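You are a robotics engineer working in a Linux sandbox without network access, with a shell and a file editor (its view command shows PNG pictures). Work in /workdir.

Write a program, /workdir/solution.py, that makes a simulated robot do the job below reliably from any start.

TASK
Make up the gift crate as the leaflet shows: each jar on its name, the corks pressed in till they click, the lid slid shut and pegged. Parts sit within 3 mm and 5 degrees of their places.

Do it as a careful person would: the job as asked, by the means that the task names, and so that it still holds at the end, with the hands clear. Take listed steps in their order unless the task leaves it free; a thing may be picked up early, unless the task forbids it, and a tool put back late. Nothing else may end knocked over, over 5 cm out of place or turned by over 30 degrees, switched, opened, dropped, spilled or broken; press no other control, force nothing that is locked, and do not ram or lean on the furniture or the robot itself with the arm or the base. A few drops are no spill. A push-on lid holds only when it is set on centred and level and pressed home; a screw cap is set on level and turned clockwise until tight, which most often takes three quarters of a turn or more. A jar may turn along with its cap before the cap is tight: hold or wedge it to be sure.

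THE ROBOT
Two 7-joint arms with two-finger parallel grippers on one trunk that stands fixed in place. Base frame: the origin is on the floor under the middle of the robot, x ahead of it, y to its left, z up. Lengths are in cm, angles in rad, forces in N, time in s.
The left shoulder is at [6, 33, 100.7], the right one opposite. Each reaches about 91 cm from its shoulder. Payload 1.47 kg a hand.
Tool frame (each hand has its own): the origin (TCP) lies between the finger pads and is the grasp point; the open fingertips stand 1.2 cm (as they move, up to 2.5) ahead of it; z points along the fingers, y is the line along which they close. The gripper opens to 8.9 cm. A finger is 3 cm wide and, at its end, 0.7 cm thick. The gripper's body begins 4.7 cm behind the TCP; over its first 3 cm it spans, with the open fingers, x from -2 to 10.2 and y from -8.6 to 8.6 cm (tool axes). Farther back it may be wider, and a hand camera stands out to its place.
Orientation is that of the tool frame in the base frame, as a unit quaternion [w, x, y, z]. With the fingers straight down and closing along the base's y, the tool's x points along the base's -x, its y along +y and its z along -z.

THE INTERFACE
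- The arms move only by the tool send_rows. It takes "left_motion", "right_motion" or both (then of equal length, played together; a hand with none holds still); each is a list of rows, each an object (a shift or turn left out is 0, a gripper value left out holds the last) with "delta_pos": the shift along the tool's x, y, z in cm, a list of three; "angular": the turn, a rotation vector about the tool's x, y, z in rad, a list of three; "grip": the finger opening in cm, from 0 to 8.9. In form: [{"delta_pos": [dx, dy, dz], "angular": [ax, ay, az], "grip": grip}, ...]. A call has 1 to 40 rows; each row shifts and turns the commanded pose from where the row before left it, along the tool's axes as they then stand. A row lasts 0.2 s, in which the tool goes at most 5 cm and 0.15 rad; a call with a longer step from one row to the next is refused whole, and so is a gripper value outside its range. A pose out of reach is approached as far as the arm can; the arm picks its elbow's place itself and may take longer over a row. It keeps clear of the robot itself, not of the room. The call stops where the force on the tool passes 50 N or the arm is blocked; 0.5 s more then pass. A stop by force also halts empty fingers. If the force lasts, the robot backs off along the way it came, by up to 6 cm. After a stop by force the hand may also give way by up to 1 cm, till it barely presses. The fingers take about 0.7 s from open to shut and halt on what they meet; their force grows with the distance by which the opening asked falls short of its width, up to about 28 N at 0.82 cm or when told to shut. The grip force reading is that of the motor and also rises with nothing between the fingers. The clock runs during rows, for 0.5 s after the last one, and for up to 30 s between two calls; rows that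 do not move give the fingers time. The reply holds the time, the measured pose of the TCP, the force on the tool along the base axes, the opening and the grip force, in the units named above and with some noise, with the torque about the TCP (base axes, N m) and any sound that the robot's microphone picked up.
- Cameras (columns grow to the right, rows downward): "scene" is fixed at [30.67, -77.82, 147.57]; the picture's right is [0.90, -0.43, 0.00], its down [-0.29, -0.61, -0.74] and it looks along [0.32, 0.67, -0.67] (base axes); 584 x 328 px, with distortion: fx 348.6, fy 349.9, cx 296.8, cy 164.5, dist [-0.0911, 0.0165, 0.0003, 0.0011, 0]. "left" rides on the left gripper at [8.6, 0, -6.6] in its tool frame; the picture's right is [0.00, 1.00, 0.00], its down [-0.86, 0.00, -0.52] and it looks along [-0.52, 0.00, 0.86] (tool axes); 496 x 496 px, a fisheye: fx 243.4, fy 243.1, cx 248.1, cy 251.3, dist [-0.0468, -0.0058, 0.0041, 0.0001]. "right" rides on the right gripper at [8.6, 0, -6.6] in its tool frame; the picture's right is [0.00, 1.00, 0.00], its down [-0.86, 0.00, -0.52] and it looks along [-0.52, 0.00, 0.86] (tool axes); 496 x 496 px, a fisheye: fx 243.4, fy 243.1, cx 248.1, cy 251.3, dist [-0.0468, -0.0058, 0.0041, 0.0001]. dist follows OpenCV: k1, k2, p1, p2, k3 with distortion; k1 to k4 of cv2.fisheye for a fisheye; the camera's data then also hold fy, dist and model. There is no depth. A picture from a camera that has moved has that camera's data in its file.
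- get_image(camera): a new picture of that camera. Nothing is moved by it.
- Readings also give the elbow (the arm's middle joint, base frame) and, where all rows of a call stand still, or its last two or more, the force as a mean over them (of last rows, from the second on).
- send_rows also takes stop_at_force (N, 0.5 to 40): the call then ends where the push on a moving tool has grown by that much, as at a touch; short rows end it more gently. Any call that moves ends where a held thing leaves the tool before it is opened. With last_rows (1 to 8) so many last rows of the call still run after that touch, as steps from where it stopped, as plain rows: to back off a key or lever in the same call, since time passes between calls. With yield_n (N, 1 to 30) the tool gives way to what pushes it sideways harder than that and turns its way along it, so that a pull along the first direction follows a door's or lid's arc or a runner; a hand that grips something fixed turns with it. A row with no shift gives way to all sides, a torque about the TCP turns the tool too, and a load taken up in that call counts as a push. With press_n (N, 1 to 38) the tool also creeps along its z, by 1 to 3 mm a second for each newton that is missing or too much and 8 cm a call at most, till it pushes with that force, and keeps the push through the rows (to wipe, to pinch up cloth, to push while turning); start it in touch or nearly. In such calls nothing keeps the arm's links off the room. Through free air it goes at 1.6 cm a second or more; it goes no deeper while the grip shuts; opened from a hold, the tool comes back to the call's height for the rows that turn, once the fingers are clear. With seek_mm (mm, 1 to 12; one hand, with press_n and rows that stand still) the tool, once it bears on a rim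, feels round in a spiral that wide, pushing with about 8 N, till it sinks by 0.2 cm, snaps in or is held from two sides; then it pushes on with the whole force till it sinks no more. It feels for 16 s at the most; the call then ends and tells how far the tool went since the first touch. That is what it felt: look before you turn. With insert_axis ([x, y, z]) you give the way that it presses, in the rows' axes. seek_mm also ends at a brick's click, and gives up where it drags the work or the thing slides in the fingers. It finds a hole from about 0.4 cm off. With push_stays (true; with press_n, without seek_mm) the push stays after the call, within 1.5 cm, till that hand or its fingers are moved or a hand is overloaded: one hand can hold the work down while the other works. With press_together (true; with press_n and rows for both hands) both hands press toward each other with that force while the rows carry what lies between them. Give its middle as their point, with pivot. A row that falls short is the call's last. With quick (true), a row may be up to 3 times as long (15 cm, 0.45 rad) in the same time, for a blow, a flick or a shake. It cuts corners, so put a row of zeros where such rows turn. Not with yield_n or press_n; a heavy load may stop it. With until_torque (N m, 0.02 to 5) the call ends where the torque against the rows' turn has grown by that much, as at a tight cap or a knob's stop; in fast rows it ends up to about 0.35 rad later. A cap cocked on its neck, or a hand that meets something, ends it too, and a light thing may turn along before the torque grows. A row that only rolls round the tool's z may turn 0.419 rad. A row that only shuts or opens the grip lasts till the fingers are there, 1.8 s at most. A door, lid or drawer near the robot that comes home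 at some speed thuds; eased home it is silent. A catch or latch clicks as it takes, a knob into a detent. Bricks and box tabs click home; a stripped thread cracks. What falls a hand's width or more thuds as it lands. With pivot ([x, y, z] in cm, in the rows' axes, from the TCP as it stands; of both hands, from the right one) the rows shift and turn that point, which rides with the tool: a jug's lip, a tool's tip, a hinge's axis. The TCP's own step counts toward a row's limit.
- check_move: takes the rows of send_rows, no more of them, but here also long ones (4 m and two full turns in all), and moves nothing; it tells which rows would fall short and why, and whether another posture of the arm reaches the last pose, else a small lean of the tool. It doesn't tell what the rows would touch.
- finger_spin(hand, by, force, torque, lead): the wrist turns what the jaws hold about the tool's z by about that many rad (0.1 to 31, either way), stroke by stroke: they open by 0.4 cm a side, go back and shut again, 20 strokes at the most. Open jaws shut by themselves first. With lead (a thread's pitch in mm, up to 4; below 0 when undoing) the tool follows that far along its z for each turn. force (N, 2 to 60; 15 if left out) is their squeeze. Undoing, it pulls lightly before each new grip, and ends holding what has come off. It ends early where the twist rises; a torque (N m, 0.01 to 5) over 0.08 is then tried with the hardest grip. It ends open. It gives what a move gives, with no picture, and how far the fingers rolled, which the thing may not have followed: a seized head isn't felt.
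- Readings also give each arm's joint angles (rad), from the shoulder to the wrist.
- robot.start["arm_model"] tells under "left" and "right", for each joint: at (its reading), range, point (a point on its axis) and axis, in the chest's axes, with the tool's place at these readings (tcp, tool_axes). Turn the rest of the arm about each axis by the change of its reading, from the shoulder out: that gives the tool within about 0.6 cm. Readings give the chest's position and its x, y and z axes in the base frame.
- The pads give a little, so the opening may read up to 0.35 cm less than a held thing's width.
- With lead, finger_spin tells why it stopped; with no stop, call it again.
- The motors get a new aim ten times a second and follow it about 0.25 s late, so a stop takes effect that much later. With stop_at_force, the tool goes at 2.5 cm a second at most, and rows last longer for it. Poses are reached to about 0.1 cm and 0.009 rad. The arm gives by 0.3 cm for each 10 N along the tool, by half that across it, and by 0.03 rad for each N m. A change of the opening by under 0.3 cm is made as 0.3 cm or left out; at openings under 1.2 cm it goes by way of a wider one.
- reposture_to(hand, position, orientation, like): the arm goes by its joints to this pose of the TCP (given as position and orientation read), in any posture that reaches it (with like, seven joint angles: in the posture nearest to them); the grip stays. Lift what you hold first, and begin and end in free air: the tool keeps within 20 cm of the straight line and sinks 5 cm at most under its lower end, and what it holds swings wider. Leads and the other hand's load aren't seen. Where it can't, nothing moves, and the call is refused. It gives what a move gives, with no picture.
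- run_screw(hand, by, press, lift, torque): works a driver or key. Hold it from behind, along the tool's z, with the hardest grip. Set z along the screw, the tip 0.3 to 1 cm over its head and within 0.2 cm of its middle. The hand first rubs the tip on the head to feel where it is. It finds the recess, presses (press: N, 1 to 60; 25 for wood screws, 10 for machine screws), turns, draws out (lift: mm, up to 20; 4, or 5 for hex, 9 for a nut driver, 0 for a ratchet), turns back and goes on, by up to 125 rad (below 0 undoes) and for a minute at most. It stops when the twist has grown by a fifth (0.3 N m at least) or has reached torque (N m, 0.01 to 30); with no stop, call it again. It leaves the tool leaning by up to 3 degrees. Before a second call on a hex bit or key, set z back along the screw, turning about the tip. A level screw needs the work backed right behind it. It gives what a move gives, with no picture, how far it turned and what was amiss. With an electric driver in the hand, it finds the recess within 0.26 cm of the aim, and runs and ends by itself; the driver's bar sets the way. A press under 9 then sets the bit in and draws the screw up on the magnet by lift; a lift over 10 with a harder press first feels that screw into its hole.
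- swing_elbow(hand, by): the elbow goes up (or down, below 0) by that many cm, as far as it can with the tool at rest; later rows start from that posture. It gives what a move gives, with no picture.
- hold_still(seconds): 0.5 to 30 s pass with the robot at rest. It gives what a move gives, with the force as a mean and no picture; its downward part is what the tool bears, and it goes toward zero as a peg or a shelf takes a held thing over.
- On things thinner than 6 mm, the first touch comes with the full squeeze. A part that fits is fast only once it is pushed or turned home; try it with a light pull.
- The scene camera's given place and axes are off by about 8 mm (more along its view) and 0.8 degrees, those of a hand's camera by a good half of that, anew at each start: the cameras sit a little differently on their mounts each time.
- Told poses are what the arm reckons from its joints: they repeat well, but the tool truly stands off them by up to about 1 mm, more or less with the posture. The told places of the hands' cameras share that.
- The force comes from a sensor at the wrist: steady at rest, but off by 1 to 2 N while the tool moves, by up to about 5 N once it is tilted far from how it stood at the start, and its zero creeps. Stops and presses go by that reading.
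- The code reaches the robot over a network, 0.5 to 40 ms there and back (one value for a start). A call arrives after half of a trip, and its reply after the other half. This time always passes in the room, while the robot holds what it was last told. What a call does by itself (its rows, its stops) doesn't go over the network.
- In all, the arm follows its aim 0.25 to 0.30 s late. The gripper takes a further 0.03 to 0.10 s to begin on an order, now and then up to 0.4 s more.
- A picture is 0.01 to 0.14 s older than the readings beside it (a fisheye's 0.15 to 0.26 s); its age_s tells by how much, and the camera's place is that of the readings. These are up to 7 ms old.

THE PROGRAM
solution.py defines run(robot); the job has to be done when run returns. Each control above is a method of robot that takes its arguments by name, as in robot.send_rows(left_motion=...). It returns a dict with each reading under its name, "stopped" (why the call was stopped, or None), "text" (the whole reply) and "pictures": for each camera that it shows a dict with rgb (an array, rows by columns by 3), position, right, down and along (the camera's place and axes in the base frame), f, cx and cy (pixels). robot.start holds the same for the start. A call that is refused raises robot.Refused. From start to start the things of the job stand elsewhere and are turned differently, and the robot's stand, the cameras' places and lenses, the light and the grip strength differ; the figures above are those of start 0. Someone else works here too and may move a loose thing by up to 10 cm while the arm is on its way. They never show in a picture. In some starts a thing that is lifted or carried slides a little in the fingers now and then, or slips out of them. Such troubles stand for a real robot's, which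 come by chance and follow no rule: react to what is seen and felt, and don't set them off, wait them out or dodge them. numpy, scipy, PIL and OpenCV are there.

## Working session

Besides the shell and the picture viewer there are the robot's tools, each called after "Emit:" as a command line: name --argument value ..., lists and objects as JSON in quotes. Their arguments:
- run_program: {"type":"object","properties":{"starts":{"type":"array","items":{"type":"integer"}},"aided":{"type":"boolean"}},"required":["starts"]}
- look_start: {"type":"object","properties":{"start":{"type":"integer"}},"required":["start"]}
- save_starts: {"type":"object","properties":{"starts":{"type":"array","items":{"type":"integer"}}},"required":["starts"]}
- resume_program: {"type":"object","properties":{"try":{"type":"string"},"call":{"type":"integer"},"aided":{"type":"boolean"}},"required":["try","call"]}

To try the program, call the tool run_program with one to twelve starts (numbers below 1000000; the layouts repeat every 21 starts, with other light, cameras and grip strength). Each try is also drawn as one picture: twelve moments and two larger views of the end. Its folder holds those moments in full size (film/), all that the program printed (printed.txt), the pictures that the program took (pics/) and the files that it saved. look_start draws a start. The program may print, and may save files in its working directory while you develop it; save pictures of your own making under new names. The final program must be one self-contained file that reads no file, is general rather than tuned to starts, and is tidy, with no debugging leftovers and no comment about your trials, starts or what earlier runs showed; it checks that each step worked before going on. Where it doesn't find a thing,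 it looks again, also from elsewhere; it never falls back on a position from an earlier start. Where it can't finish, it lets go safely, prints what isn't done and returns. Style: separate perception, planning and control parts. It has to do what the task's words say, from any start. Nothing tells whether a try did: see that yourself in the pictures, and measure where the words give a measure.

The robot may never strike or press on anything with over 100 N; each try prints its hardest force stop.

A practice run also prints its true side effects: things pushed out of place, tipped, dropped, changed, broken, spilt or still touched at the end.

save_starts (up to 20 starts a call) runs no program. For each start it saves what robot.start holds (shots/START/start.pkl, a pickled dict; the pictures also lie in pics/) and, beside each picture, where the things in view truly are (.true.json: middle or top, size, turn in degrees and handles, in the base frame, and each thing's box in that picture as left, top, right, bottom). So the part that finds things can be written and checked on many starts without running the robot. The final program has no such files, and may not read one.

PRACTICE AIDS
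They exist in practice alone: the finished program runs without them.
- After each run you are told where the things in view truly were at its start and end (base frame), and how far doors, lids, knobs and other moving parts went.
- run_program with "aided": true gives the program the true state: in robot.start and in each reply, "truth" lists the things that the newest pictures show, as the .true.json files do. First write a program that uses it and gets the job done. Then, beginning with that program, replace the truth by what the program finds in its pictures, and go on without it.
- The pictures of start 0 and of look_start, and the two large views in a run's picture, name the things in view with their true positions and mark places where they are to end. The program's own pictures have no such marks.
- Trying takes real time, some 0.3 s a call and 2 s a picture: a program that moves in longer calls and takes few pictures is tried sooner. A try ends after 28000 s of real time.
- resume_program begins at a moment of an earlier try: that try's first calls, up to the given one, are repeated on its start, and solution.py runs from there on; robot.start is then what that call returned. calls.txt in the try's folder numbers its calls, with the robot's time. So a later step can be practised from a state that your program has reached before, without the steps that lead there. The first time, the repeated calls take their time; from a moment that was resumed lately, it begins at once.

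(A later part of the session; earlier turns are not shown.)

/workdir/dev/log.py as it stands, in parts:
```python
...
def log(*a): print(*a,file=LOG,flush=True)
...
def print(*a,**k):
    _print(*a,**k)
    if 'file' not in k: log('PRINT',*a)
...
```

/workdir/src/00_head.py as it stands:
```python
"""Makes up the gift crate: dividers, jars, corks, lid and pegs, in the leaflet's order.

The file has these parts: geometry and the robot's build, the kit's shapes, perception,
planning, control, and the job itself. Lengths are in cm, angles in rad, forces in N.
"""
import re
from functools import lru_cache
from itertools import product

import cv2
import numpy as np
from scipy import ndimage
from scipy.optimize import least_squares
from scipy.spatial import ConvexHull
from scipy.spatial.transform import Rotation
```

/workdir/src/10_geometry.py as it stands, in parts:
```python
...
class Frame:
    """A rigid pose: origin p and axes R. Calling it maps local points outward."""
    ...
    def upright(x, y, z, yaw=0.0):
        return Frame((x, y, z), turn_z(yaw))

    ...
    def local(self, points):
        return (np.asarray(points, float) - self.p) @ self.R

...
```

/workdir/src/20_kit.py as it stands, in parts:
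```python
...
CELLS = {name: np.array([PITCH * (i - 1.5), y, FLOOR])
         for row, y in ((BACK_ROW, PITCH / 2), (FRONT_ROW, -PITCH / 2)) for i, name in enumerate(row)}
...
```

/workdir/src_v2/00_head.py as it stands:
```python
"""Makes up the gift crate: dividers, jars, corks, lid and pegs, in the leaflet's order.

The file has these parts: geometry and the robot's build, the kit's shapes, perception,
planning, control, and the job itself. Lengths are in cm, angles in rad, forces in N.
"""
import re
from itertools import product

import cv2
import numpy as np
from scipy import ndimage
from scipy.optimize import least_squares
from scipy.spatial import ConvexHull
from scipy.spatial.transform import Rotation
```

```bash
cd /workdir; cat src/60_job.py
```

```text
# ======================================================================================
# The job
# ======================================================================================

SET_DOWN_OFFSETS = list(product(np.arange(-0.75, 0.8, 0.25), repeat=2))
CORK_OFFSETS = list(product((-0.15, 0.0, 0.15), repeat=2))
JAR_DEPTHS, CORK_DEPTHS, PEG_DEPTHS = (1.4, 1.1, 0.9, 0.7), (1.0, 0.8, 0.6), (1.2, 1.0, 0.7)
JAR_TOLERANCE = 0.14
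TRIES = 6


class Job:
    def __init__(self, robot):
        self.scene = Scene()
        self.crate = self.scene.crate = self.scene.add("crate", CRATE, Frame.upright(70.0, 0.0, TABLE_TOP, -np.pi / 2))
        self.arms = Arms(robot, self.scene)
        self.eyes = Surveyor(self.arms, self.scene)
        self.base = self.crate    # what things are being put into: the crate, and at the end its lid
        self.origin = None        # where the thing in hand was taken from

    # ---- taking and leaving ----

    def take(self, thing, plan):
        """Takes a thing as planned, after a last look from just above it; gives the hand."""
        def clear(by):
            return (thing.frame @ plan.grip).shifted(way * (depth + by))

        hand, pose = self.arms.use(plan.side), thing.frame @ plan.grip
        way = way_out(pose.R)
        depth = np.clip(((thing.frame(thing.shape.hull) - pose(tip_ahead(plan.width) * UP)) @ way).max(), 1.2, 3.0)
        thing.tried_grips.append(pose)
        hand.travel(clear(2.5), plan.opening)
        try:
            need(self.scene.review(hand.look(), thing), f"the {thing.name} or a neighbour has moved")
            hand.move(clear(1.0), pace=1.0)
            pose, thing.lost = thing.frame @ plan.grip, True
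            need(hand.creep(pose, 6.0) or np.linalg.norm(hand.pose.p - pose.p) < 0.2,
                 f"the fingers met something on their way to the {thing.name}")
            need(hand.close_on(plan), f"the fingers did not close on the {thing.name}")
        except Mishap:
            hand.move(clear(2.5), pace=1.0)
            raise
        thing.tried_grips = []
        hand.hold, hand.held_width = plan.grip.inverse(), hand.opening
        hand.hold.p[::2] -= pose.local(hand.pose.p)[::2]
        self.scene.held, self.origin = thing, thing.frame
        hand.rise(2.0 * (thing is not self.crate), 0.8)
        return hand

    def leave(self, hand, slack=RELEASE_SLACK, carrier=None, rise=3.0):
        thing, hand.hold, self.scene.held = self.scene.held, None, None
        thing.set(thing.frame, carrier)
        hand.grip(hand.opening + slack)
        hand.rise(rise)

    def set_down(self, hand, frame):
        """Stands what the hand holds on the table or in its stand."""
        thing = self.scene.held
        hand.travel(frame.raised(3.0) @ hand.hold.inverse())
        if thing.shape.stand and frame.tilt < 0.01:
            self.eyes.check_hold(hand)
        pose = frame @ hand.hold.inverse()
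        hand.move(pose.raised(3.0), pace=1.0)
        if hand.creep(pose.raised(0.4), 3.0):
            hand.creep(pose.raised(-0.4), 3.0, 0.1)
        self.leave(hand, GRASP_SLACK)
        thing.set(frame)

    def lay_out(self, hand, frame):
        """Lets go of a thing on the open table, where it may settle otherwise than it was held."""
        thing = self.scene.held
        self.set_down(hand, frame)
        thing.lost = True

    def put_back(self, hand):
        pose = self.origin @ hand.hold.inverse()
        if within_reach(hand.side, pose.p, pose.R, 3.0):
            return self.set_down(hand, self.origin)
        hold = Option(0.0, hand.side, grip=hand.hold.inverse(), width=hand.opening, opening=hand.opening + GRASP_SLACK)
        self.lay_out(hand, need(plan_layout(self.scene, self.scene.held, hold), "the table is crowded"))

    def hand_over(self, giver, pinch, plan):
        """Passes what one hand holds out to the other; gives the other."""
        thing, taker = self.scene.held, self.arms.other(giver)
        pose = thing.frame @ plan.grip
        taker.travel(pose.shifted(-7.0 * pose.R[:, 2]), plan.opening)
        if not (taker.creep(pose, 4.0, 0.4) and taker.close_on(plan)):
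            taker.back_off(7.0)
            raise Mishap(f"the {thing.name} could not be passed over")
        giver.hold = None
        giver.grip(pinch.opening)
        giver.back_off(7.0)
        taker.hold, taker.held_width = plan.grip.inverse(), taker.opening
        self.origin = thing.home if thing.stand else plan.journey[-1]
        giver.park()
        return taker

    def retrieve(self, thing, options):
        """Gets a thing, however it lies, into a hand by one of the options; gives the hand and the option.

        Failing that it only gets the thing out into the open, and gives nothing.
        """
        plan = plan_taking(self.scene, thing, options)
        if plan:
            return self.take(thing, plan), plan
        pinches = plan_pinches(self.scene, thing)
        handover = plan_handover(thing.shape, pinches, options)
        if handover:
            pinch, plan, meeting = handover
            giver = self.take(thing, pinch)
            giver.travel(meeting @ pinch.grip)
            return self.hand_over(giver, pinch, plan), plan
        for pinch in pinches[:20]:
            frame = plan_layout(self.scene, thing, pinch)
            if frame:
                self.lay_out(self.take(thing, pinch), frame)
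                return None, None
        way = plan_shove(self.scene, thing)
        need(way is not None, f"no way to get at the {thing.name}")
        self.shove(thing, way, 0.0)
        thing.lost = True
        return None, None

    def aim(self, hand, place):
        """The tool's pose that has what it holds at a place in the crate."""
        return self.base.frame @ place @ hand.hold.inverse()

    def hover(self, hand, place, check_hold=True):
        """Brings what the hand holds over a place in the crate, following the crate if it has moved."""
        for _ in range(3):
            hand.travel(self.aim(hand, place))
            if self.scene.track(hand.look(), self.base):
                if check_hold:
                    self.eyes.check_hold(hand)
                return hand.move(self.aim(hand, place), pace=1.0)
            self.eyes.locate(self.crate, hand)
            self.arms.use(hand.side)
        raise Mishap("the crate can't be made out")

    def lower(self, hand, place, force):
        """Lowers what the hand holds onto a place till it bears; gives how far above the place it stays."""
        if hand.creep(self.aim(hand, place.raised(0.5)), force, 0.3):
            hand.creep(self.aim(hand, place.raised(-0.3)), force, 0.1)
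        return self.above(hand, place)

    def above(self, hand, place):
        return hand.pose.p[2] - self.aim(hand, place).p[2]

    # ---- round things ----

    def fetch(self, thing, foot, depths, offsets=((0.0, 0.0),), max_drop=0.0):
        """Takes a round thing that is to go to a foot in the crate; gives the hand and where to let go.

        One that has fallen over, or that no hand can bring there at once, is first stood on the table.
        """
        scene = self.scene
        for _ in range(5):
            self.eyes.locate(thing)
            target = Berth(scene, thing, self.base.frame @ Frame(foot), thing.shape.width + RELEASE_SLACK, (0.25, 0.12),
                           offsets, max_drop)
            if thing.upright:
                thing.set(Frame(thing.frame.p))
                plan, halfway = plan_move(scene, thing, target, depths)
                hand, plan = (self.take(thing, plan), plan) if plan else self.retrieve(thing, [])
            else:
                halfway = thing.shape is not PEG
                if halfway:
                    spots = need(free_spots(scene, thing, MIDDLE + (3.0, 8.0, 0.0), 3.6), "the table is crowded")
                    target = source_berth(scene, thing, Frame(spots[0]))
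                hand, plan = self.retrieve(thing, round_options(target, depths))
            if hand and not halfway:
                return hand, self.base.frame.inverse() @ plan.journey[-1]
            if hand:
                self.set_down(hand, plan.journey[-1])
        raise Mishap(f"the {thing.name} could not be brought over")

    def shove(self, thing, way, opening):
        """Draws a thing along a way with the fingertips on its top."""
        hand = self.bear_on(thing, opening, way)
        hand.press(4.0, 1.0, way)
        hand.rise(3.0)

    def bear_on(self, thing, opening, way=0.0):
        """Sets the fingertips of a hand on a thing's top; gives the hand."""
        plan = need(plan_press(self.scene, thing, opening, way), f"no way to get at the {thing.name}")
        hand = self.arms.use(plan.side)
        hand.travel(plan.pose.raised(3.0), grip=opening)
        need(not hand.creep(plan.pose.raised(0.7), 3.0) or not hand.creep(plan.pose.raised(-0.5), 3.0, 0.1),
             f"the {thing.name} is not under the fingers")
        return hand

    def measure_jar(self, jar):
        """Sees where a jar stands in the crate; gives the thing that makes its top."""
        scene = self.scene
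        cork = scene.cork_on(jar)
        for back, yaw in ((6.0, None), (8.0, 0.6), (8.0, -0.6)):
            hand = self.arms.nearer(self.crate.frame.p * (1, 0, 0) + (0, 4 - jar.local.p[0], 0))
            view = hand.look_at(jar.frame.p, 20.0, yaw, back)
            if not scene.track(view, self.crate):
                self.eyes.locate(self.crate)
            elif scene.track(view, cork or jar, 1.1):
                jar.local = Frame((*(cork or jar).local.p[:2], FLOOR))
                return cork or jar
        raise Mishap(f"the {jar.name} is not seen in its cell")

    # ---- the steps ----

    def wake(self):
        for hand in self.arms.hands.values():
            hand.reposture(PARKED[hand.side])

    def bring_crate_near(self):
        self.eyes.locate(self.crate)
        plan = plan_drag(self.scene)
        if plan:
            hand = self.take(self.crate, plan)
            hand.creep(plan.journey[-1] @ hand.hold.inverse(), 15.0, 0.5, 0.02)
            self.leave(hand, 1.2)
            self.crate.set(Frame.upright(*self.crate.frame.p[:2], TABLE_TOP, self.crate.frame.yaw))
            self.eyes.locate(self.crate, hand)

    def fit_divider(self, shape, seat):
        divider = min(self.scene.loose(shape), key=lambda thing: thing.upright and not thing.lost)
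        self.eyes.locate(divider)
        hand, plan = self.retrieve(divider, divider_options(self.scene, divider, seat))
        need(hand, f"the {divider.name} had to be got into the open")
        above, askew, square, down = (self.crate.frame.inverse() @ frame for frame in plan.journey)
        for _ in range(3):
            self.hover(hand, above)
            if hand.creep(self.aim(hand, askew), 3.0, 0.4) and hand.creep(self.aim(hand, square), 10.0):
                self.scene.track(hand.look(), self.crate)
                hand.move(self.aim(hand, square), pace=1.0)
                if self.lower(hand, down, 6.0) < 0.3:
                    self.leave(hand, 1.3, self.crate)
                    divider.local = down
                    return
            hand.rise(-self.above(hand, above), 0.5)
        raise Mishap(f"the {divider.name} did not go down its guides")

    def pack_jar(self, name):
        jar = self.scene.of(JARS[name])[0]
        if jar.lost:
            self.eyes.locate(jar)
        if jar.upright and np.linalg.norm(jar.frame.p - self.crate.frame(CELLS[name])) < 1.6:
            return jar.set(jar.frame, self.crate)
        hand, place = self.fetch(jar, CELLS[name], JAR_DEPTHS, SET_DOWN_OFFSETS, 0.45)
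        for failed in (False, True, True):
            self.hover(hand, place.raised(RIM + 0.9 - FLOOR), failed)
            if hand.creep(self.aim(hand, place.raised(1.2)), 5.0, 0.5):
                hand.move(self.aim(hand, place.raised(1.0)), pace=1.0)
                hand.creep(self.aim(hand, place.raised(-0.1 if place.p[2] < FLOOR + 0.1 else 0.0)), 3.0, 0.12)
                self.leave(hand, carrier=self.crate, rise=4.0)
                jar.local = Frame((*place.p[:2], FLOOR))
                return
        raise Mishap(f"the {jar.name} caught on its way in")

    def centre_jar(self, name):
        """The fingers leave no room to set a jar down in the middle of every cell, so it is drawn there by its top."""
        jar = self.scene.of(JARS[name])[0]
        drag = way = np.zeros(3)
        for count in range(5):
            top = self.measure_jar(jar)
            lag, way = drag - way, self.crate.frame(CELLS[name]) - jar.frame.p
            if np.linalg.norm(way) < JAR_TOLERANCE * (1 + 0.15 * count):
                return
            drag = way + (np.clip(lag + 0.7 * way, -0.3, 0.3) if count else 0.1 * unit(way))
            self.shove(top, drag, 2.4)
        raise Mishap(f"the {jar.name} stays off its name")

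    def set_cork(self, name):
        cork, jar = self.scene.loose(CORK)[0], self.scene.of(JARS[name])[0]
        seat = jar.local.p + UP * (OPEN_HEIGHT - CORK_PLUG + 0.15)
        hand, place = self.fetch(cork, seat, CORK_DEPTHS, CORK_OFFSETS)
        for failed in (False, True, True):
            self.hover(hand, place.raised(4.2), failed)
            hand.creep(self.aim(hand, place.raised(1.2)), 5.0, 0.5)
            if self.lower(hand, place, 6.0) < 0.35:
                self.leave(hand, carrier=self.crate)
                cork.local = Frame(seat)
                return
        raise Mishap(f"the cork does not enter the {jar.name}")

    def press_cork(self, name):
        jar = self.scene.of(JARS[name])[0]
        cork = self.measure_jar(jar)
        hand = self.bear_on(cork, 0.0)
        heard = hand.clicks
        for force in (20.0, 30.0, 37.0):
            hand.press(force)
            if hand.clicks > heard:
                break
        hand.rise(3.0)
        need(hand.clicks > heard, f"the cork of the {jar.name} did not click")
        cork.local = jar.local.raised(OPEN_HEIGHT - CORK_PLUG)

    def brace(self, hand):
        """Stands shut fingers just behind the crate's high end, so that it can't slide away from the lid."""
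        def pose():
            tips = self.crate.frame((CRATE.plan[:, 0].min() - FINGER_THICK - 0.25, 0.0, 4.7))
            return need(plan_touch(hand.side, tips, self.crate.frame.yaw + np.pi / 2), "the crate's end is out of reach")

        need(self.scene.track(hand.look_at(self.crate.frame.p, 24.0), self.crate), "the crate has moved")
        hand.travel(pose().raised(5.0), grip=0.0)
        need(hand.creep(pose(), 4.0, 0.5), "the fingers met something behind the crate")

    def start_lid(self):
        """Lays the lid's leading edge on the crate's low end and feeds it into the grooves till they carry it."""
        def along(out, up):
            return self.aim(hand, LID_SHUT.shifted((out, 0.0, up)))

        lid = self.scene.of(LID)[0]
        self.eyes.locate(self.crate)
        self.eyes.locate(lid)
        hand = self.take(lid, need(plan_lid(self.scene, lid), "no way to bring the lid to the crate"))
        for sink in (0.05, 0.3, -0.15):
            hand.travel(along(LID_TRAVEL + 2.0, 0.7))
            self.eyes.check_hold(hand)
            self.brace(self.arms.other(hand))
            hand.move(along(LID_TRAVEL + 2.0, 0.7), pace=1.0)
            if hand.creep(along(LID_TRAVEL - 1.3, 0.7), 3.0, 0.2):
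                hand.creep(along(LID_TRAVEL - 1.3, -sink), 4.0, 0.1)
                if hand.creep(along(LID_TRAVEL - 4.0, -sink), 4.0, 0.15) and hand.creep(along(LID_TRAVEL - 9.0, 0.0), 5.0):
                    self.leave(hand, 1.2, self.crate)
                    lid.local = LID_SHUT.shifted((LID_TRAVEL - 9.0, 0.0, 0.0))
                    return
            hand.creep(along(LID_TRAVEL + 2.0, 0.0), 10.0)
        raise Mishap("the lid does not enter its grooves")

    def shut_lid(self):
        """Pushes the lid home with one finger; ungripped, it follows its grooves without wedging."""
        lid = self.scene.of(LID)[0]
        for _ in range(3):
            self.eyes.locate(self.crate, self.arms.hands["right"])
            view = self.arms.hands["right"].look_at(lid.frame((2.0, 0, 0)), 20.0)
            self.scene.track(view, self.crate)
            need(self.scene.track(view, lid), "the lid is not in its grooves")
            out = lid.local.p[0] - LID_SHUT.p[0]
            if out < 0.15:
                self.base = lid
                return
            plan = need(plan_lid(self.scene, lid), "no way to get at the lid")
            hand = self.arms.hands[plan.side]
            self.brace(self.arms.other(hand))
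            start, end = (self.crate.frame @ LID_SHUT.shifted((x, 0.0, 0.2)) @ plan.grip for x in (out, -1.6))
            hand.travel(start.raised(3.0), grip=plan.opening)
            need(hand.creep(start), "the fingers met something on their way to the lid")
            for _ in range(4):
                hand.creep(end, 7.0, 0.5)
                left = (hand.pose.p - end.p) @ self.crate.frame.R[:, 0]
                hand.move(end.shifted((left + 0.6) * self.crate.frame.R[:, 0]), pace=0.5)
                if left < 1.0:
                    break
            lid.local = LID_SHUT.shifted((max(0.0, left - 0.7), 0.0, 0.0))
            hand.rise(3.0)
            self.arms.use(hand.side)
        raise Mishap("the lid does not shut")

    def insert_peg(self, hand, place):
        for _ in range(3):
            self.hover(hand, place.raised(PEG_SHANK + 1.2))
            if self.lower(hand, place, 4.0) > PEG_SHANK - 0.6:
                hand.press(10.0, seek_mm=5.0)
            if 0.3 < self.above(hand, place) < PEG_SHANK - 0.6:
                hand.press(10.0, 1.0 + 1.5 * self.above(hand, place))
            if self.above(hand, place) < 0.9:
                return self.leave(hand, 0.8)
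            hand.rise(PEG_SHANK + 1.2 - self.above(hand, place), 0.5)
        raise Mishap("the peg does not go into its hole")

    def set_peg(self, hole):
        peg, foot = self.scene.loose(PEG)[0], np.array([BAR_X, hole[1], BAR_TOP - PEG_SHANK])
        self.insert_peg(*self.fetch(peg, foot, PEG_DEPTHS))
        peg.set(Frame(self.base.frame(foot)))
        hand = self.bear_on(peg, 0.0)
        hand.press(10.0, 1.0)
        proud = hand.pose(hand.points())[:, 2].min() - peg.frame.p[2] - PEG_HEIGHT
        hand.rise(3.0)
        need(proud < 0.25, "the peg is not home")
        peg.set(peg.frame, self.crate)

    def steps(self):
        """The leaflet's steps in order, as (what it is, method, arguments)."""
        steps = [("getting ready", self.wake)]
        steps += [(f"calibrating the {side} camera", self.eyes.calibrate, side) for side in SIDES[::-1]]
        steps += [("finding the parts", self.eyes.survey), ("bringing the crate within reach", self.bring_crate_near),
                  ("the long divider", self.fit_divider, LONG_DIVIDER, Frame((0, 0, FLOOR)))]
        steps += [(f"short divider {k + 2}", self.fit_divider, SHORT_DIVIDER, Frame.upright(k * PITCH, 0, FLOOR, np.pi / 2))
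                  for k in (-1, 0, 1)]
        steps += [("bringing the crate within reach", self.bring_crate_near)]
        for name in CELLS:
            steps += [(f"the {name} jar", step, name) for step in (self.pack_jar, self.centre_jar)]
        for name in FRONT_ROW:
            steps += [(f"the {name} jar's cork", step, name) for step in (self.set_cork, self.press_cork)]
        steps += [("the last check of the jars", self.centre_jar, name) for name in CELLS]
        steps += [("the lid", self.start_lid), ("the lid", self.shut_lid)]
        return steps + [(f"peg {k + 1}", self.set_peg, hole) for k, hole in enumerate(HOLES)]

    def let_go(self):
        """Puts back what is in a hand, and takes both hands out of the way."""
        for hand in sorted(self.arms.hands.values(), key=lambda hand: hand.hold is not None):
            if hand.hold:
                self.put_back(hand)
            hand.park()

    def attempt(self, what, step, *arguments):
        """Tries a step several times; tells whether it worked."""
        for count in range(TRIES + 1):
            try:
                if count:
                    self.let_go()
                if count < TRIES:
                    step(*arguments)
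                    return True
            except Mishap as mishap:
                print(f"Trouble with {what}: {mishap}.")
        return False

    def run(self):
        steps = self.steps()
        while steps and self.attempt(*steps[0]):
            steps.pop(0)
        self.attempt("clearing the hands", self.let_go)
        undone = ", ".join(dict.fromkeys(what for what, *_ in steps))
        print(f"Not done: {undone}." if steps else "The crate is made up.")


def run(robot):
    Job(robot).run()
```

```bash
cd /workdir; cat dev/log.py; grep -h VERDICT runs/026_*/printed.txt
```

```text
# dev wrappers: log every call, keep every picture
import pickle,time,inspect,traceback
np.set_printoptions(precision=2,suppress=True,linewidth=170)
LOG=open('log.txt','w'); PICS=open('data.pkl','wb'); NP=[0]; TRUTH=[None]; NCALL=[0]; LAST=[None]
def log(*a): print(*a,file=LOG,flush=True)
_print=print
def print(*a,**k):
    _print(*a,**k)
    if 'file' not in k: log('PRINT',*a)
def where():
    return '>'.join([f'{f.function}:{f.lineno}' if f.function not in('send','call','attempt','run','wrapped') else '' for f in inspect.stack(0)[2:9] if f.function not in('send','call','attempt','run','wrapped','<module>','_run_code')][::-1])
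def things(o):
    t=o.get('truth'); return None if t is None else (t if isinstance(t,list) else t['things'])
class Spy:
    def __init__(s,r): s.r=r; s.start=r.start; s.Refused=r.Refused; s.job=None
    def get_image(s,camera):
        o=s.r.get_image(camera=camera); NCALL[0]+=1; h=s.job.arms.hands[camera]; sc=s.job.scene
        pic=dict(o['pictures'][camera]); pic['rgb']=cv2.imencode('.png',np.ascontiguousarray(pic['rgb']))[1]
        pickle.dump(dict(n=NP[0],side=camera,pic=pic,p=h.pose.p,opening=h.opening,err=h.mount_error,truth=things(o),where=where(),
            hold=None if not h.hold else (sc.held.name,h.hold.p,h.hold.R),state=state(s.job),things=[(t.name,t.frame.p,t.frame.R,t.packed) for t in sc.things]),PICS); PICS.flush()
        x=''
        if things(o):
            TRUTH[0]=things(o)
            h=next((q for q in s.job.arms.hands.values() if q.hold),h)
            if h.hold:
                c=sc.held.frame([0,0,np.mean([0,sc.held.shape.heights[1]])])
                T=[t for t in things(o) if sc.held.name in t['name']]
                if T: t=min(T,key=lambda t:np.linalg.norm(t['centre']-c)); x=f"held {sc.held.name} off {(t['centre']-c)@turn_z(h.pose.yaw)} tilt {t.get('tilt')}"
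        log(f'#{NCALL[0]} PIC {NP[0]} {camera[0]} {where()}',x); NP[0]+=1
        return o
    def __getattr__(s,n):
        def f(**k):
            try: o=getattr(s.r,n)(**k)
            except s.Refused as e:
                log('REFUSED',n,{a:np.round(b,2) if a in('position','orientation','like') else b for a,b in k.items() if 'motion' not in a},e); raise
            NCALL[0]+=1; LAST[0]=o
            if n=='check_move': log(f'#{NCALL[0]} check',o['text']); return o
            side=k.get('hand') or ('left' if 'left_motion' in k else 'right')
            w,x,y,z=o[side+'_orientation']; a=np.degrees(tool_angles(Rotation.from_quat([x,y,z,w]).as_matrix()))
            extra=' '.join(l for l in o['text'].split('\n') if any(q in l.lower() for q in('sound','click','thud','heard','seek','felt','sank','short of')))
            log(f"#{NCALL[0]} {o['time_s']:.0f}s {side[0]} {where()} p{np.array(o[side+'_position'])} a{np.round(a)} F{np.array(o[side+'_wrist_force'])} w{o[side+'_grip_width']} g{o[side+'_grasp_force']} J{np.round(o[side+'_joint angles'],1)}",o['stopped'] or '',extra)
            return o
        return f
def wrap_fn(name,show):
    fn=globals()[name]
    def wrapped(*a,**k):
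        t=time.process_time(); r=fn(*a,**k); log('  ',name,show(r,*a),'%.1fs'%(time.process_time()-t)); return r
    globals()[name]=wrapped
def dg(x): return int(round(np.degrees(x)))
def opt(o): return o and f'{o.side} c{o.cost:.1f} w{o.width:.1f}/{o.opening:.1f} {o.grip.p} z{o.grip.R[:,2]} y{o.grip.R[:,1]}'
wrap_fn('plan_move',lambda r,*a:f'{opt(r[0])} to {r[0] and r[0].journey[-1].p} halfway {r[1]}')
wrap_fn('plan_taking',lambda o,*a:f'{opt(o)} of {len(a[2])}')
wrap_fn('plan_pinches',lambda r,*a:f'{len(r)} {opt(r[0]) if r else ""}')
wrap_fn('plan_handover',lambda r,*a:r and f'{opt(r[0])} -> {opt(r[1])} at {r[2].p}')
wrap_fn('plan_layout',lambda r,*a:r and r.p)
wrap_fn('plan_shove',lambda r,*a:r)
wrap_fn('find_anywhere',lambda r,*a:f'score {r[0]:.2f} {r[1](a[1].sketch.middle)} tilt {dg(r[1].tilt)}')
_find=Surveyor.find_fallen
def find_fallen(s,t):
    _find(s,t); T=[u for u in TRUTH[0] or [] if t.name in u['name']]; u=T and min(T,key=lambda u:np.linalg.norm(u['centre']-t.middle))
    log('FOUND',t.name,'pic',NP[0]-4,t.middle,'crate',s.scene.crate.frame.local(t.middle),'tilt',dg(t.frame.tilt),u and f"true {u.get('tilt')} err {t.middle-u['centre']}")
Surveyor.find_fallen=find_fallen
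wrap_fn('plan_press',lambda o,*a:o and f'{o.side} c{o.cost:.1f} ln{dg(o.lean)} y{dg(o.yaw)} {a[3:]}')
wrap_fn('calibrate',lambda r,*a:f'{r[0][:3]} {np.degrees(r[0][3:])} {r[1].p} sh{r[2]:.2f} {a[2:]}')
_Fit=Fit
class Fit(_Fit):
    def __init__(s,views,shape,frame,*a,**k):
        _Fit.__init__(s,views,shape,frame,*a,**k); x=''
        if TRUTH[0] and shape is not CORK and s.frame.tilt<0.01:
            c=s.frame([0.4 if shape is CRATE else 0,0,shape.heights[1]/2]); t=min(TRUTH[0],key=lambda t:np.linalg.norm(t['centre']-c)); x=f"{t['name']} err {(c-t['centre'])[:2]}"
        log(f'   fit {shape.colour}{shape.radius:.0f} {s.frame.p} y{np.degrees(s.frame.yaw):.1f} t{np.degrees(s.frame.tilt):.1f} moved {s.frame.p-frame.p} n{s.count} sh{s.share:.2f} dbt{s.doubt.max():.2f}',x)
def state(job):
    sc=job.scene; F=lambda f:None if f is None else (f.p,f.R); SO=lambda L:[(F(s.frame),s.half,s.round) for s in L]
    return dict(things=[(t.name,F(t.local),t.packed,t.lost,SO(t.stand)) for t in sc.things],fixtures=SO(sc.fixtures),base=job.base.name,
        held=sc.things.index(sc.held) if sc.held else None,origin=F(job.origin),
        hands={k:(h.mount_error,h.height_error,F(h.pose),F(h.hold),h.opening) for k,h in job.arms.hands.items()})
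def shape_of(n): return {'crate':CRATE,'cork':CORK,'lid':LID,'long divider':LONG_DIVIDER,'short divider':SHORT_DIVIDER,'peg':PEG}.get(n) or JARS[n.split()[0]]
def restore(job,st):
    sc=job.scene; SO=lambda L:[Solid(Frame(*f),h,r) for f,h,r in L]; sc.things=[sc.crate]; sc.fixtures=SO(st['fixtures'])
    for n,f,packed,lost,stand in st['things']:
        t=sc.crate if n=='crate' else sc.add(n,shape_of(n),Frame())
        t.local,t.carrier,t.lost,t.stand=Frame(*f),sc.crate if packed else None,lost,SO(stand)
        t.home=t.frame
        if n==st['base']: job.base=t
    for k,h in job.arms.hands.items(): h.mount_error,h.height_error=st['hands'][k][:2]; h.aimed=h.pose
class DevJob(Job):
    first=0; last=999; skip=False
    def steps(s):
        s.all=Job.steps(s); return s.all[s.first:s.last]
    def let_go(s):
        s.note(); Job.let_go(s)
    def note(s):
        pickle.dump(dict(call=NCALL[0],step=s.k,state=state(s)),STATES); STATES.flush(); log('STEP',s.k,s.all[s.k][0],'after call',NCALL[0])
    def attempt(s,what,step,*a):
        if step!=s.let_go: s.k=s.k+1 if hasattr(s,'k') else s.first; s.note()
        return Job.attempt(s,what,step,*a)
def verdict(T):
    if not T: return
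    log('TRUTH',[{k:v for k,v in t.items() if k not in('box','size','handles')} for t in T])
    c=[t for t in T if 'crate' in t['name']][0]; F=Frame.upright(*c['centre'][:2],74,np.radians(c['yaw']))@Frame((-0.4,0,0))
    J=[np.linalg.norm((F.local(np.array(t['centre']))-CELLS[t['name'].split()[0]])[:2])+(9 if t['tilt']>3 else 0) for t in T if 'jar' in t['name']]
    L=[F.local(np.array(t['centre'])) for t in T if 'sliding' in t['name'] or 'peg' in t['name']]
    print('VERDICT jars',len(J),'max %.2f'%max(J),'lid,pegs',*[np.round(l,1) for l in L])
STATES=open('states.pkl','wb')
RESUME=[None]; EXPERIMENT=[None]
def run(robot):
    spy=Spy(robot); job=spy.job=DevJob(spy)
    if RESUME[0]:
        folder,call=RESUME[0][:2]
        with open('/workdir/runs/'+folder+'/states.pkl','rb') as f:
            while True:
                d=pickle.load(f)
                if d['call']==call: break
        restore(job,d['state']); job.first=d['step']; NCALL[0]=call
        if len(RESUME[0])>2: job.last=RESUME[0][2]
    try: EXPERIMENT[0](job) if EXPERIMENT[0] else job.run()
    except Exception as e:
        log(traceback.format_exc())
        try:
            for s in SIDES: spy.get_image(s)
        except Exception: pass
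        print('FAILED',repr(e),traceback.extract_tb(e.__traceback__)[-1].name,'call',NCALL[0])
    try: verdict(things(robot.get_image(camera='right')))
    except Exception as e: _print('no verdict',repr(e))
    print('cpu %.0f pics %d calls %d'%(time.process_time(),NP[0],NCALL[0]))
VERDICT jars 8 max 0.23 lid,pegs [0.8 0.  7.4] [13.7  3.9  7.5] [13.6 -4.1  7.5]
VERDICT jars 8 max 0.15 lid,pegs [ 0.8 -0.1  7.4] [13.6  3.8  7.4] [13.5 -4.2  7.5]
VERDICT jars 8 max 0.22 lid,pegs [ 0.8 -0.   7.4] [13.5  3.9  7.4] [13.5 -4.1  7.5]
VERDICT jars 8 max 0.17 lid,pegs [ 0.8 -0.1  7.4] [13.6  3.9  7.4] [13.7 -4.   7.5]
VERDICT jars 8 max 0.14 lid,pegs [ 0.8 -0.   7.4] [13.5 -4.1  7.5] [13.6  3.9  7.5]
VERDICT jars 8 max 0.16 lid,pegs [ 0.8 -0.   7.4] [13.6 -4.1  7.4] [13.7  3.9  7.4]
VERDICT jars 8 max 0.22 lid,pegs [ 0.8 -0.   7.4] [13.5  4.1  7.4] [13.6 -3.9  7.5]
VERDICT jars 8 max 0.15 lid,pegs [0.8 0.1 7.4] [13.6 -4.   7.5] [13.6  4.   7.4]
VERDICT jars 8 max 0.27 lid,pegs [ 0.8 -0.   7.4] [13.6 -3.9  7.4] [13.6  4.1  7.4]
VERDICT jars 8 max 0.18 lid,pegs [ 0.8 -0.   7.4] [13.5  4.   7.5] [13.6 -3.9  7.5]
VERDICT jars 8 max 0.22 lid,pegs [ 0.8 -0.1  7.4] [13.5 -4.2  7.5] [13.6  3.8  7.4]
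VERDICT jars 8 max 0.16 lid,pegs [ 0.8 -0.   7.4] [13.6 -4.   7.4] [13.6  3.9  7.5]
```

```bash
cd /workdir; cat > dev/jerr.py <<'P'
import sys,glob,numpy as np,re
np.set_printoptions(precision=2,suppress=True,linewidth=190)
exec(open('/workdir/src/00_head.py').read()); exec(open('/workdir/src/10_geometry.py').read()); exec(open('/workdir/src/20_kit.py').read())
allE=[]
for f in sorted(glob.glob(f'/workdir/runs/{sys.argv[1]}*/log.txt')):
    L=[l for l in open(f) if l.startswith('TRUTH')]
    if not L: continue
    T=eval(L[-1][6:])
    c=[t for t in T if 'crate' in t['name']][0]; F=Frame.upright(*c['centre'][:2],74,np.radians(c['yaw']))@Frame((-0.4,0,0))
    E={t['name'].split()[0]:(F.local(np.array(t['centre']))-CELLS[t['name'].split()[0]])[:2] for t in T if 'jar' in t['name']}
    print(f.split('/')[-2],' '.join('%5.2f,%5.2f'%tuple(E[n]) for n in CELLS if n in E), [int(t['yaw']-c['yaw']) for t in T if 'jar' in t['name'] and 'yaw' in t][:8])
    if len(E)==8: allE.append([E[n] for n in CELLS])
print(list(CELLS)); print(np.mean(allE,0).ravel()); print(np.std(allE,0).ravel())
print(T)
P
python3 dev/jerr.py 026
```

```text
026_start63  0.10, 0.08  0.04, 0.05  0.08, 0.02  0.02,-0.02  0.16, 0.16  0.11, 0.02 -0.06, 0.07 -0.11,-0.07 [29, 0, 18, -2, -60, -4, -6, 98]
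026_start64  0.04, 0.03  0.14, 0.04  0.05,-0.05 -0.05,-0.04  0.05, 0.03  0.05, 0.04 -0.04, 0.05 -0.14, 0.06 [24, 17, -23, -45, -59, -9, 4, 54]
026_start65 -0.19, 0.06 -0.09, 0.03 -0.08, 0.21  0.02, 0.08 -0.11, 0.15 -0.11, 0.03 -0.01, 0.10 -0.20, 0.08 [-5, -5, -18, -18, -31, 17, -2, 63]
026_start66 -0.06,-0.00  0.08,-0.00  0.03,-0.03 -0.01,-0.06  0.11, 0.07  0.16, 0.06  0.11, 0.03 -0.04,-0.01 [-24, 15, 4, -24, 18, -25, -2, 37]
026_start67 -0.10, 0.10  0.00, 0.00  0.00, 0.10  0.00,-0.10  0.10, 0.00 -0.10, 0.10 -0.10, 0.10 -0.10, 0.00 [65, -9, 7, -24, -40, 5, -24, 67]
026_start68  0.06, 0.07  0.05,-0.04  0.05,-0.15  0.06, 0.04 -0.06, 0.08 -0.06,-0.04 -0.05, 0.05 -0.06,-0.06 [57, -13, 1, -42, -54, -5, 237, 62]
026_start69  0.00, 0.00  0.00, 0.00 -0.10, 0.10  0.10, 0.20  0.00, 0.10  0.00, 0.10 -0.10, 0.20 -0.10, 0.10 [21, -41, 2, -16, -62, 26, 9, 33]
026_start70  0.08,-0.05  0.01,-0.01  0.06, 0.12 -0.11, 0.07  0.10,-0.08  0.14,-0.06 -0.02,-0.01 -0.07, 0.13 [-35, 10, 32, 23, -56, -14, -48, 86]
026_start71  0.15,-0.13 -0.05,-0.04  0.06,-0.05 -0.04, 0.04  0.24,-0.13  0.14,-0.04  0.04,-0.05 -0.05, 0.04 [-8, -22, -5, -3, -65, -18, -7, 82]
026_start72 -0.05,-0.07 -0.04,-0.11  0.07,-0.05  0.09, 0.12  0.01,-0.18  0.13, 0.08  0.04, 0.15 -0.05, 0.02 [-14, -43, -23, -6, -56, 3, -3, -19]
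026_start73  0.01, 0.18  0.03, 0.02  0.04,-0.15 -0.04,-0.22  0.05, 0.07  0.06, 0.01  0.07, 0.05 -0.12,-0.03 [21, 19, -11, -65, -73, 18, 24, 23]
026_start74 -0.04, 0.03  0.06,-0.11  0.06,-0.15 -0.02,-0.08  0.02, 0.02  0.13,-0.02  0.04, 0.15 -0.05, 0.02 [58, 3, -43, -13, -23, -90, -1, 0]
['pesto', 'olive', 'pepper', 'honey', 'salt', 'chilli', 'juniper', 'saffron']
[-0.    0.03  0.02 -0.01  0.03 -0.01 -0.    0.    0.06  0.02  0.05  0.02 -0.01  0.07 -0.09  0.02]
[0.09 0.08 0.06 0.05 0.06 0.11 0.06 0.11 0.09 0.1  0.09 0.05 0.06 0.07 0.05 0.06]
[{'name': 'gift crate', 'centre': [69.2, -4.3, 77.7], 'yaw': -87.0, 'tilt': 0, 'foot_top_z': [74.0, 81.5]}, {'name': 'long divider', 'centre': [69.2, -3.9, 76.4], 'yaw': -87.0, 'tilt': 0, 'foot_top_z': [74.6, 78.2]}, {'name': 'short divider', 'centre': [69.2, -4.0, 76.4], 'yaw': 3.0, 'tilt': 0, 'foot_top_z': [74.6, 78.2]}, {'name': 'short divider', 'centre': [68.9, 2.5, 76.4], 'yaw': 3.0, 'tilt': 0, 'foot_top_z': [74.6, 78.2]}, {'name': 'short divider', 'centre': [69.6, -10.4, 76.4], 'yaw': 3.0, 'tilt': 0, 'foot_top_z': [74.6, 78.2]}, {'name': 'pesto jar', 'centre': [71.9, 5.9, 77.2], 'yaw': -29.0, 'tilt': 0, 'foot_top_z': [74.6, 79.9]}, {'name': 'olive jar', 'centre': [72.1, -0.6, 77.2], 'yaw': -84.0, 'tilt': 0, 'foot_top_z': [74.6, 79.9]}, {'name': 'pepper jar', 'centre': [72.4, -7.0, 77.2], 'yaw': -130.0, 'tilt': 0, 'foot_top_z': [74.6, 79.9]}, {'name': 'honey jar', 'centre': [72.8, -13.3, 77.2], 'yaw': -100.0, 'tilt': 0, 'foot_top_z': [74.6, 79.9]}, {'name': 'salt jar', 'centre': [65.5, 5.5, 76.7], 'yaw': -110.0, 'tilt': 0, 'foot_top_z': [74.6, 78.8]}, {'name': 'chilli jar', 'centre': [65.8, -1.0, 76.7], 'yaw': -177.0, 'tilt': 0, 'foot_top_z': [74.6, 78.8]}, {'name': 'juniper jar', 'centre': [66.3, -7.3, 76.7], 'yaw': -88.0, 'tilt':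 0, 'foot_top_z': [74.6, 78.8]}, {'name': 'saffron jar', 'centre': [66.5, -13.6, 76.7], 'yaw': -87.0, 'tilt': 0, 'foot_top_z': [74.6, 78.8]}, {'name': 'sliding lid', 'centre': [69.2, -4.7, 81.4], 'yaw': -87.0, 'tilt': 0, 'foot_top_z': [80.4, 82.4]}, {'name': 'lid peg', 'centre': [65.9, -17.7, 81.4], 'yaw': -91.0, 'tilt': 0, 'foot_top_z': [79.2, 83.7]}, {'name': 'lid peg', 'centre': [73.8, -17.3, 81.5], 'yaw': -97.0, 'tilt': 0, 'foot_top_z': [79.2, 83.7]}]
```

View /workdir/start0/pics/000_scene.png

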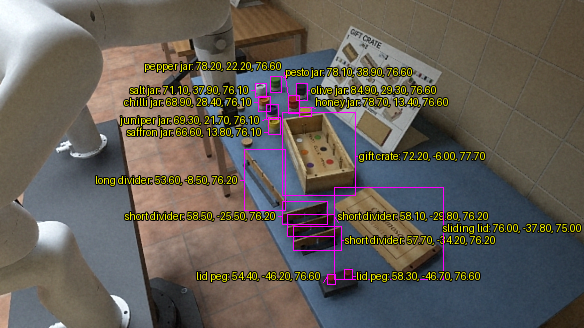

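```bash
cd /workdir; ls -R start0 | head -30; ls runs/026_start71; ls runs/026_start71/film
```

```text
start0:
pics

start0/pics:
000_left.json
000_left.png
000_right.json
000_right.png
000_scene.json
000_scene.png
calls.txt
data.pkl
film
film.png
log.txt
pics
printed.txt
solution.py
states.pkl
00_0s.png
01_37s.png
02_93s.png
03_139s.png
04_200s.png
05_318s.png
06_442s.png
07_685s.png
08_803s.png
09_940s.png
10_1158s.png
11_1292s.png
```

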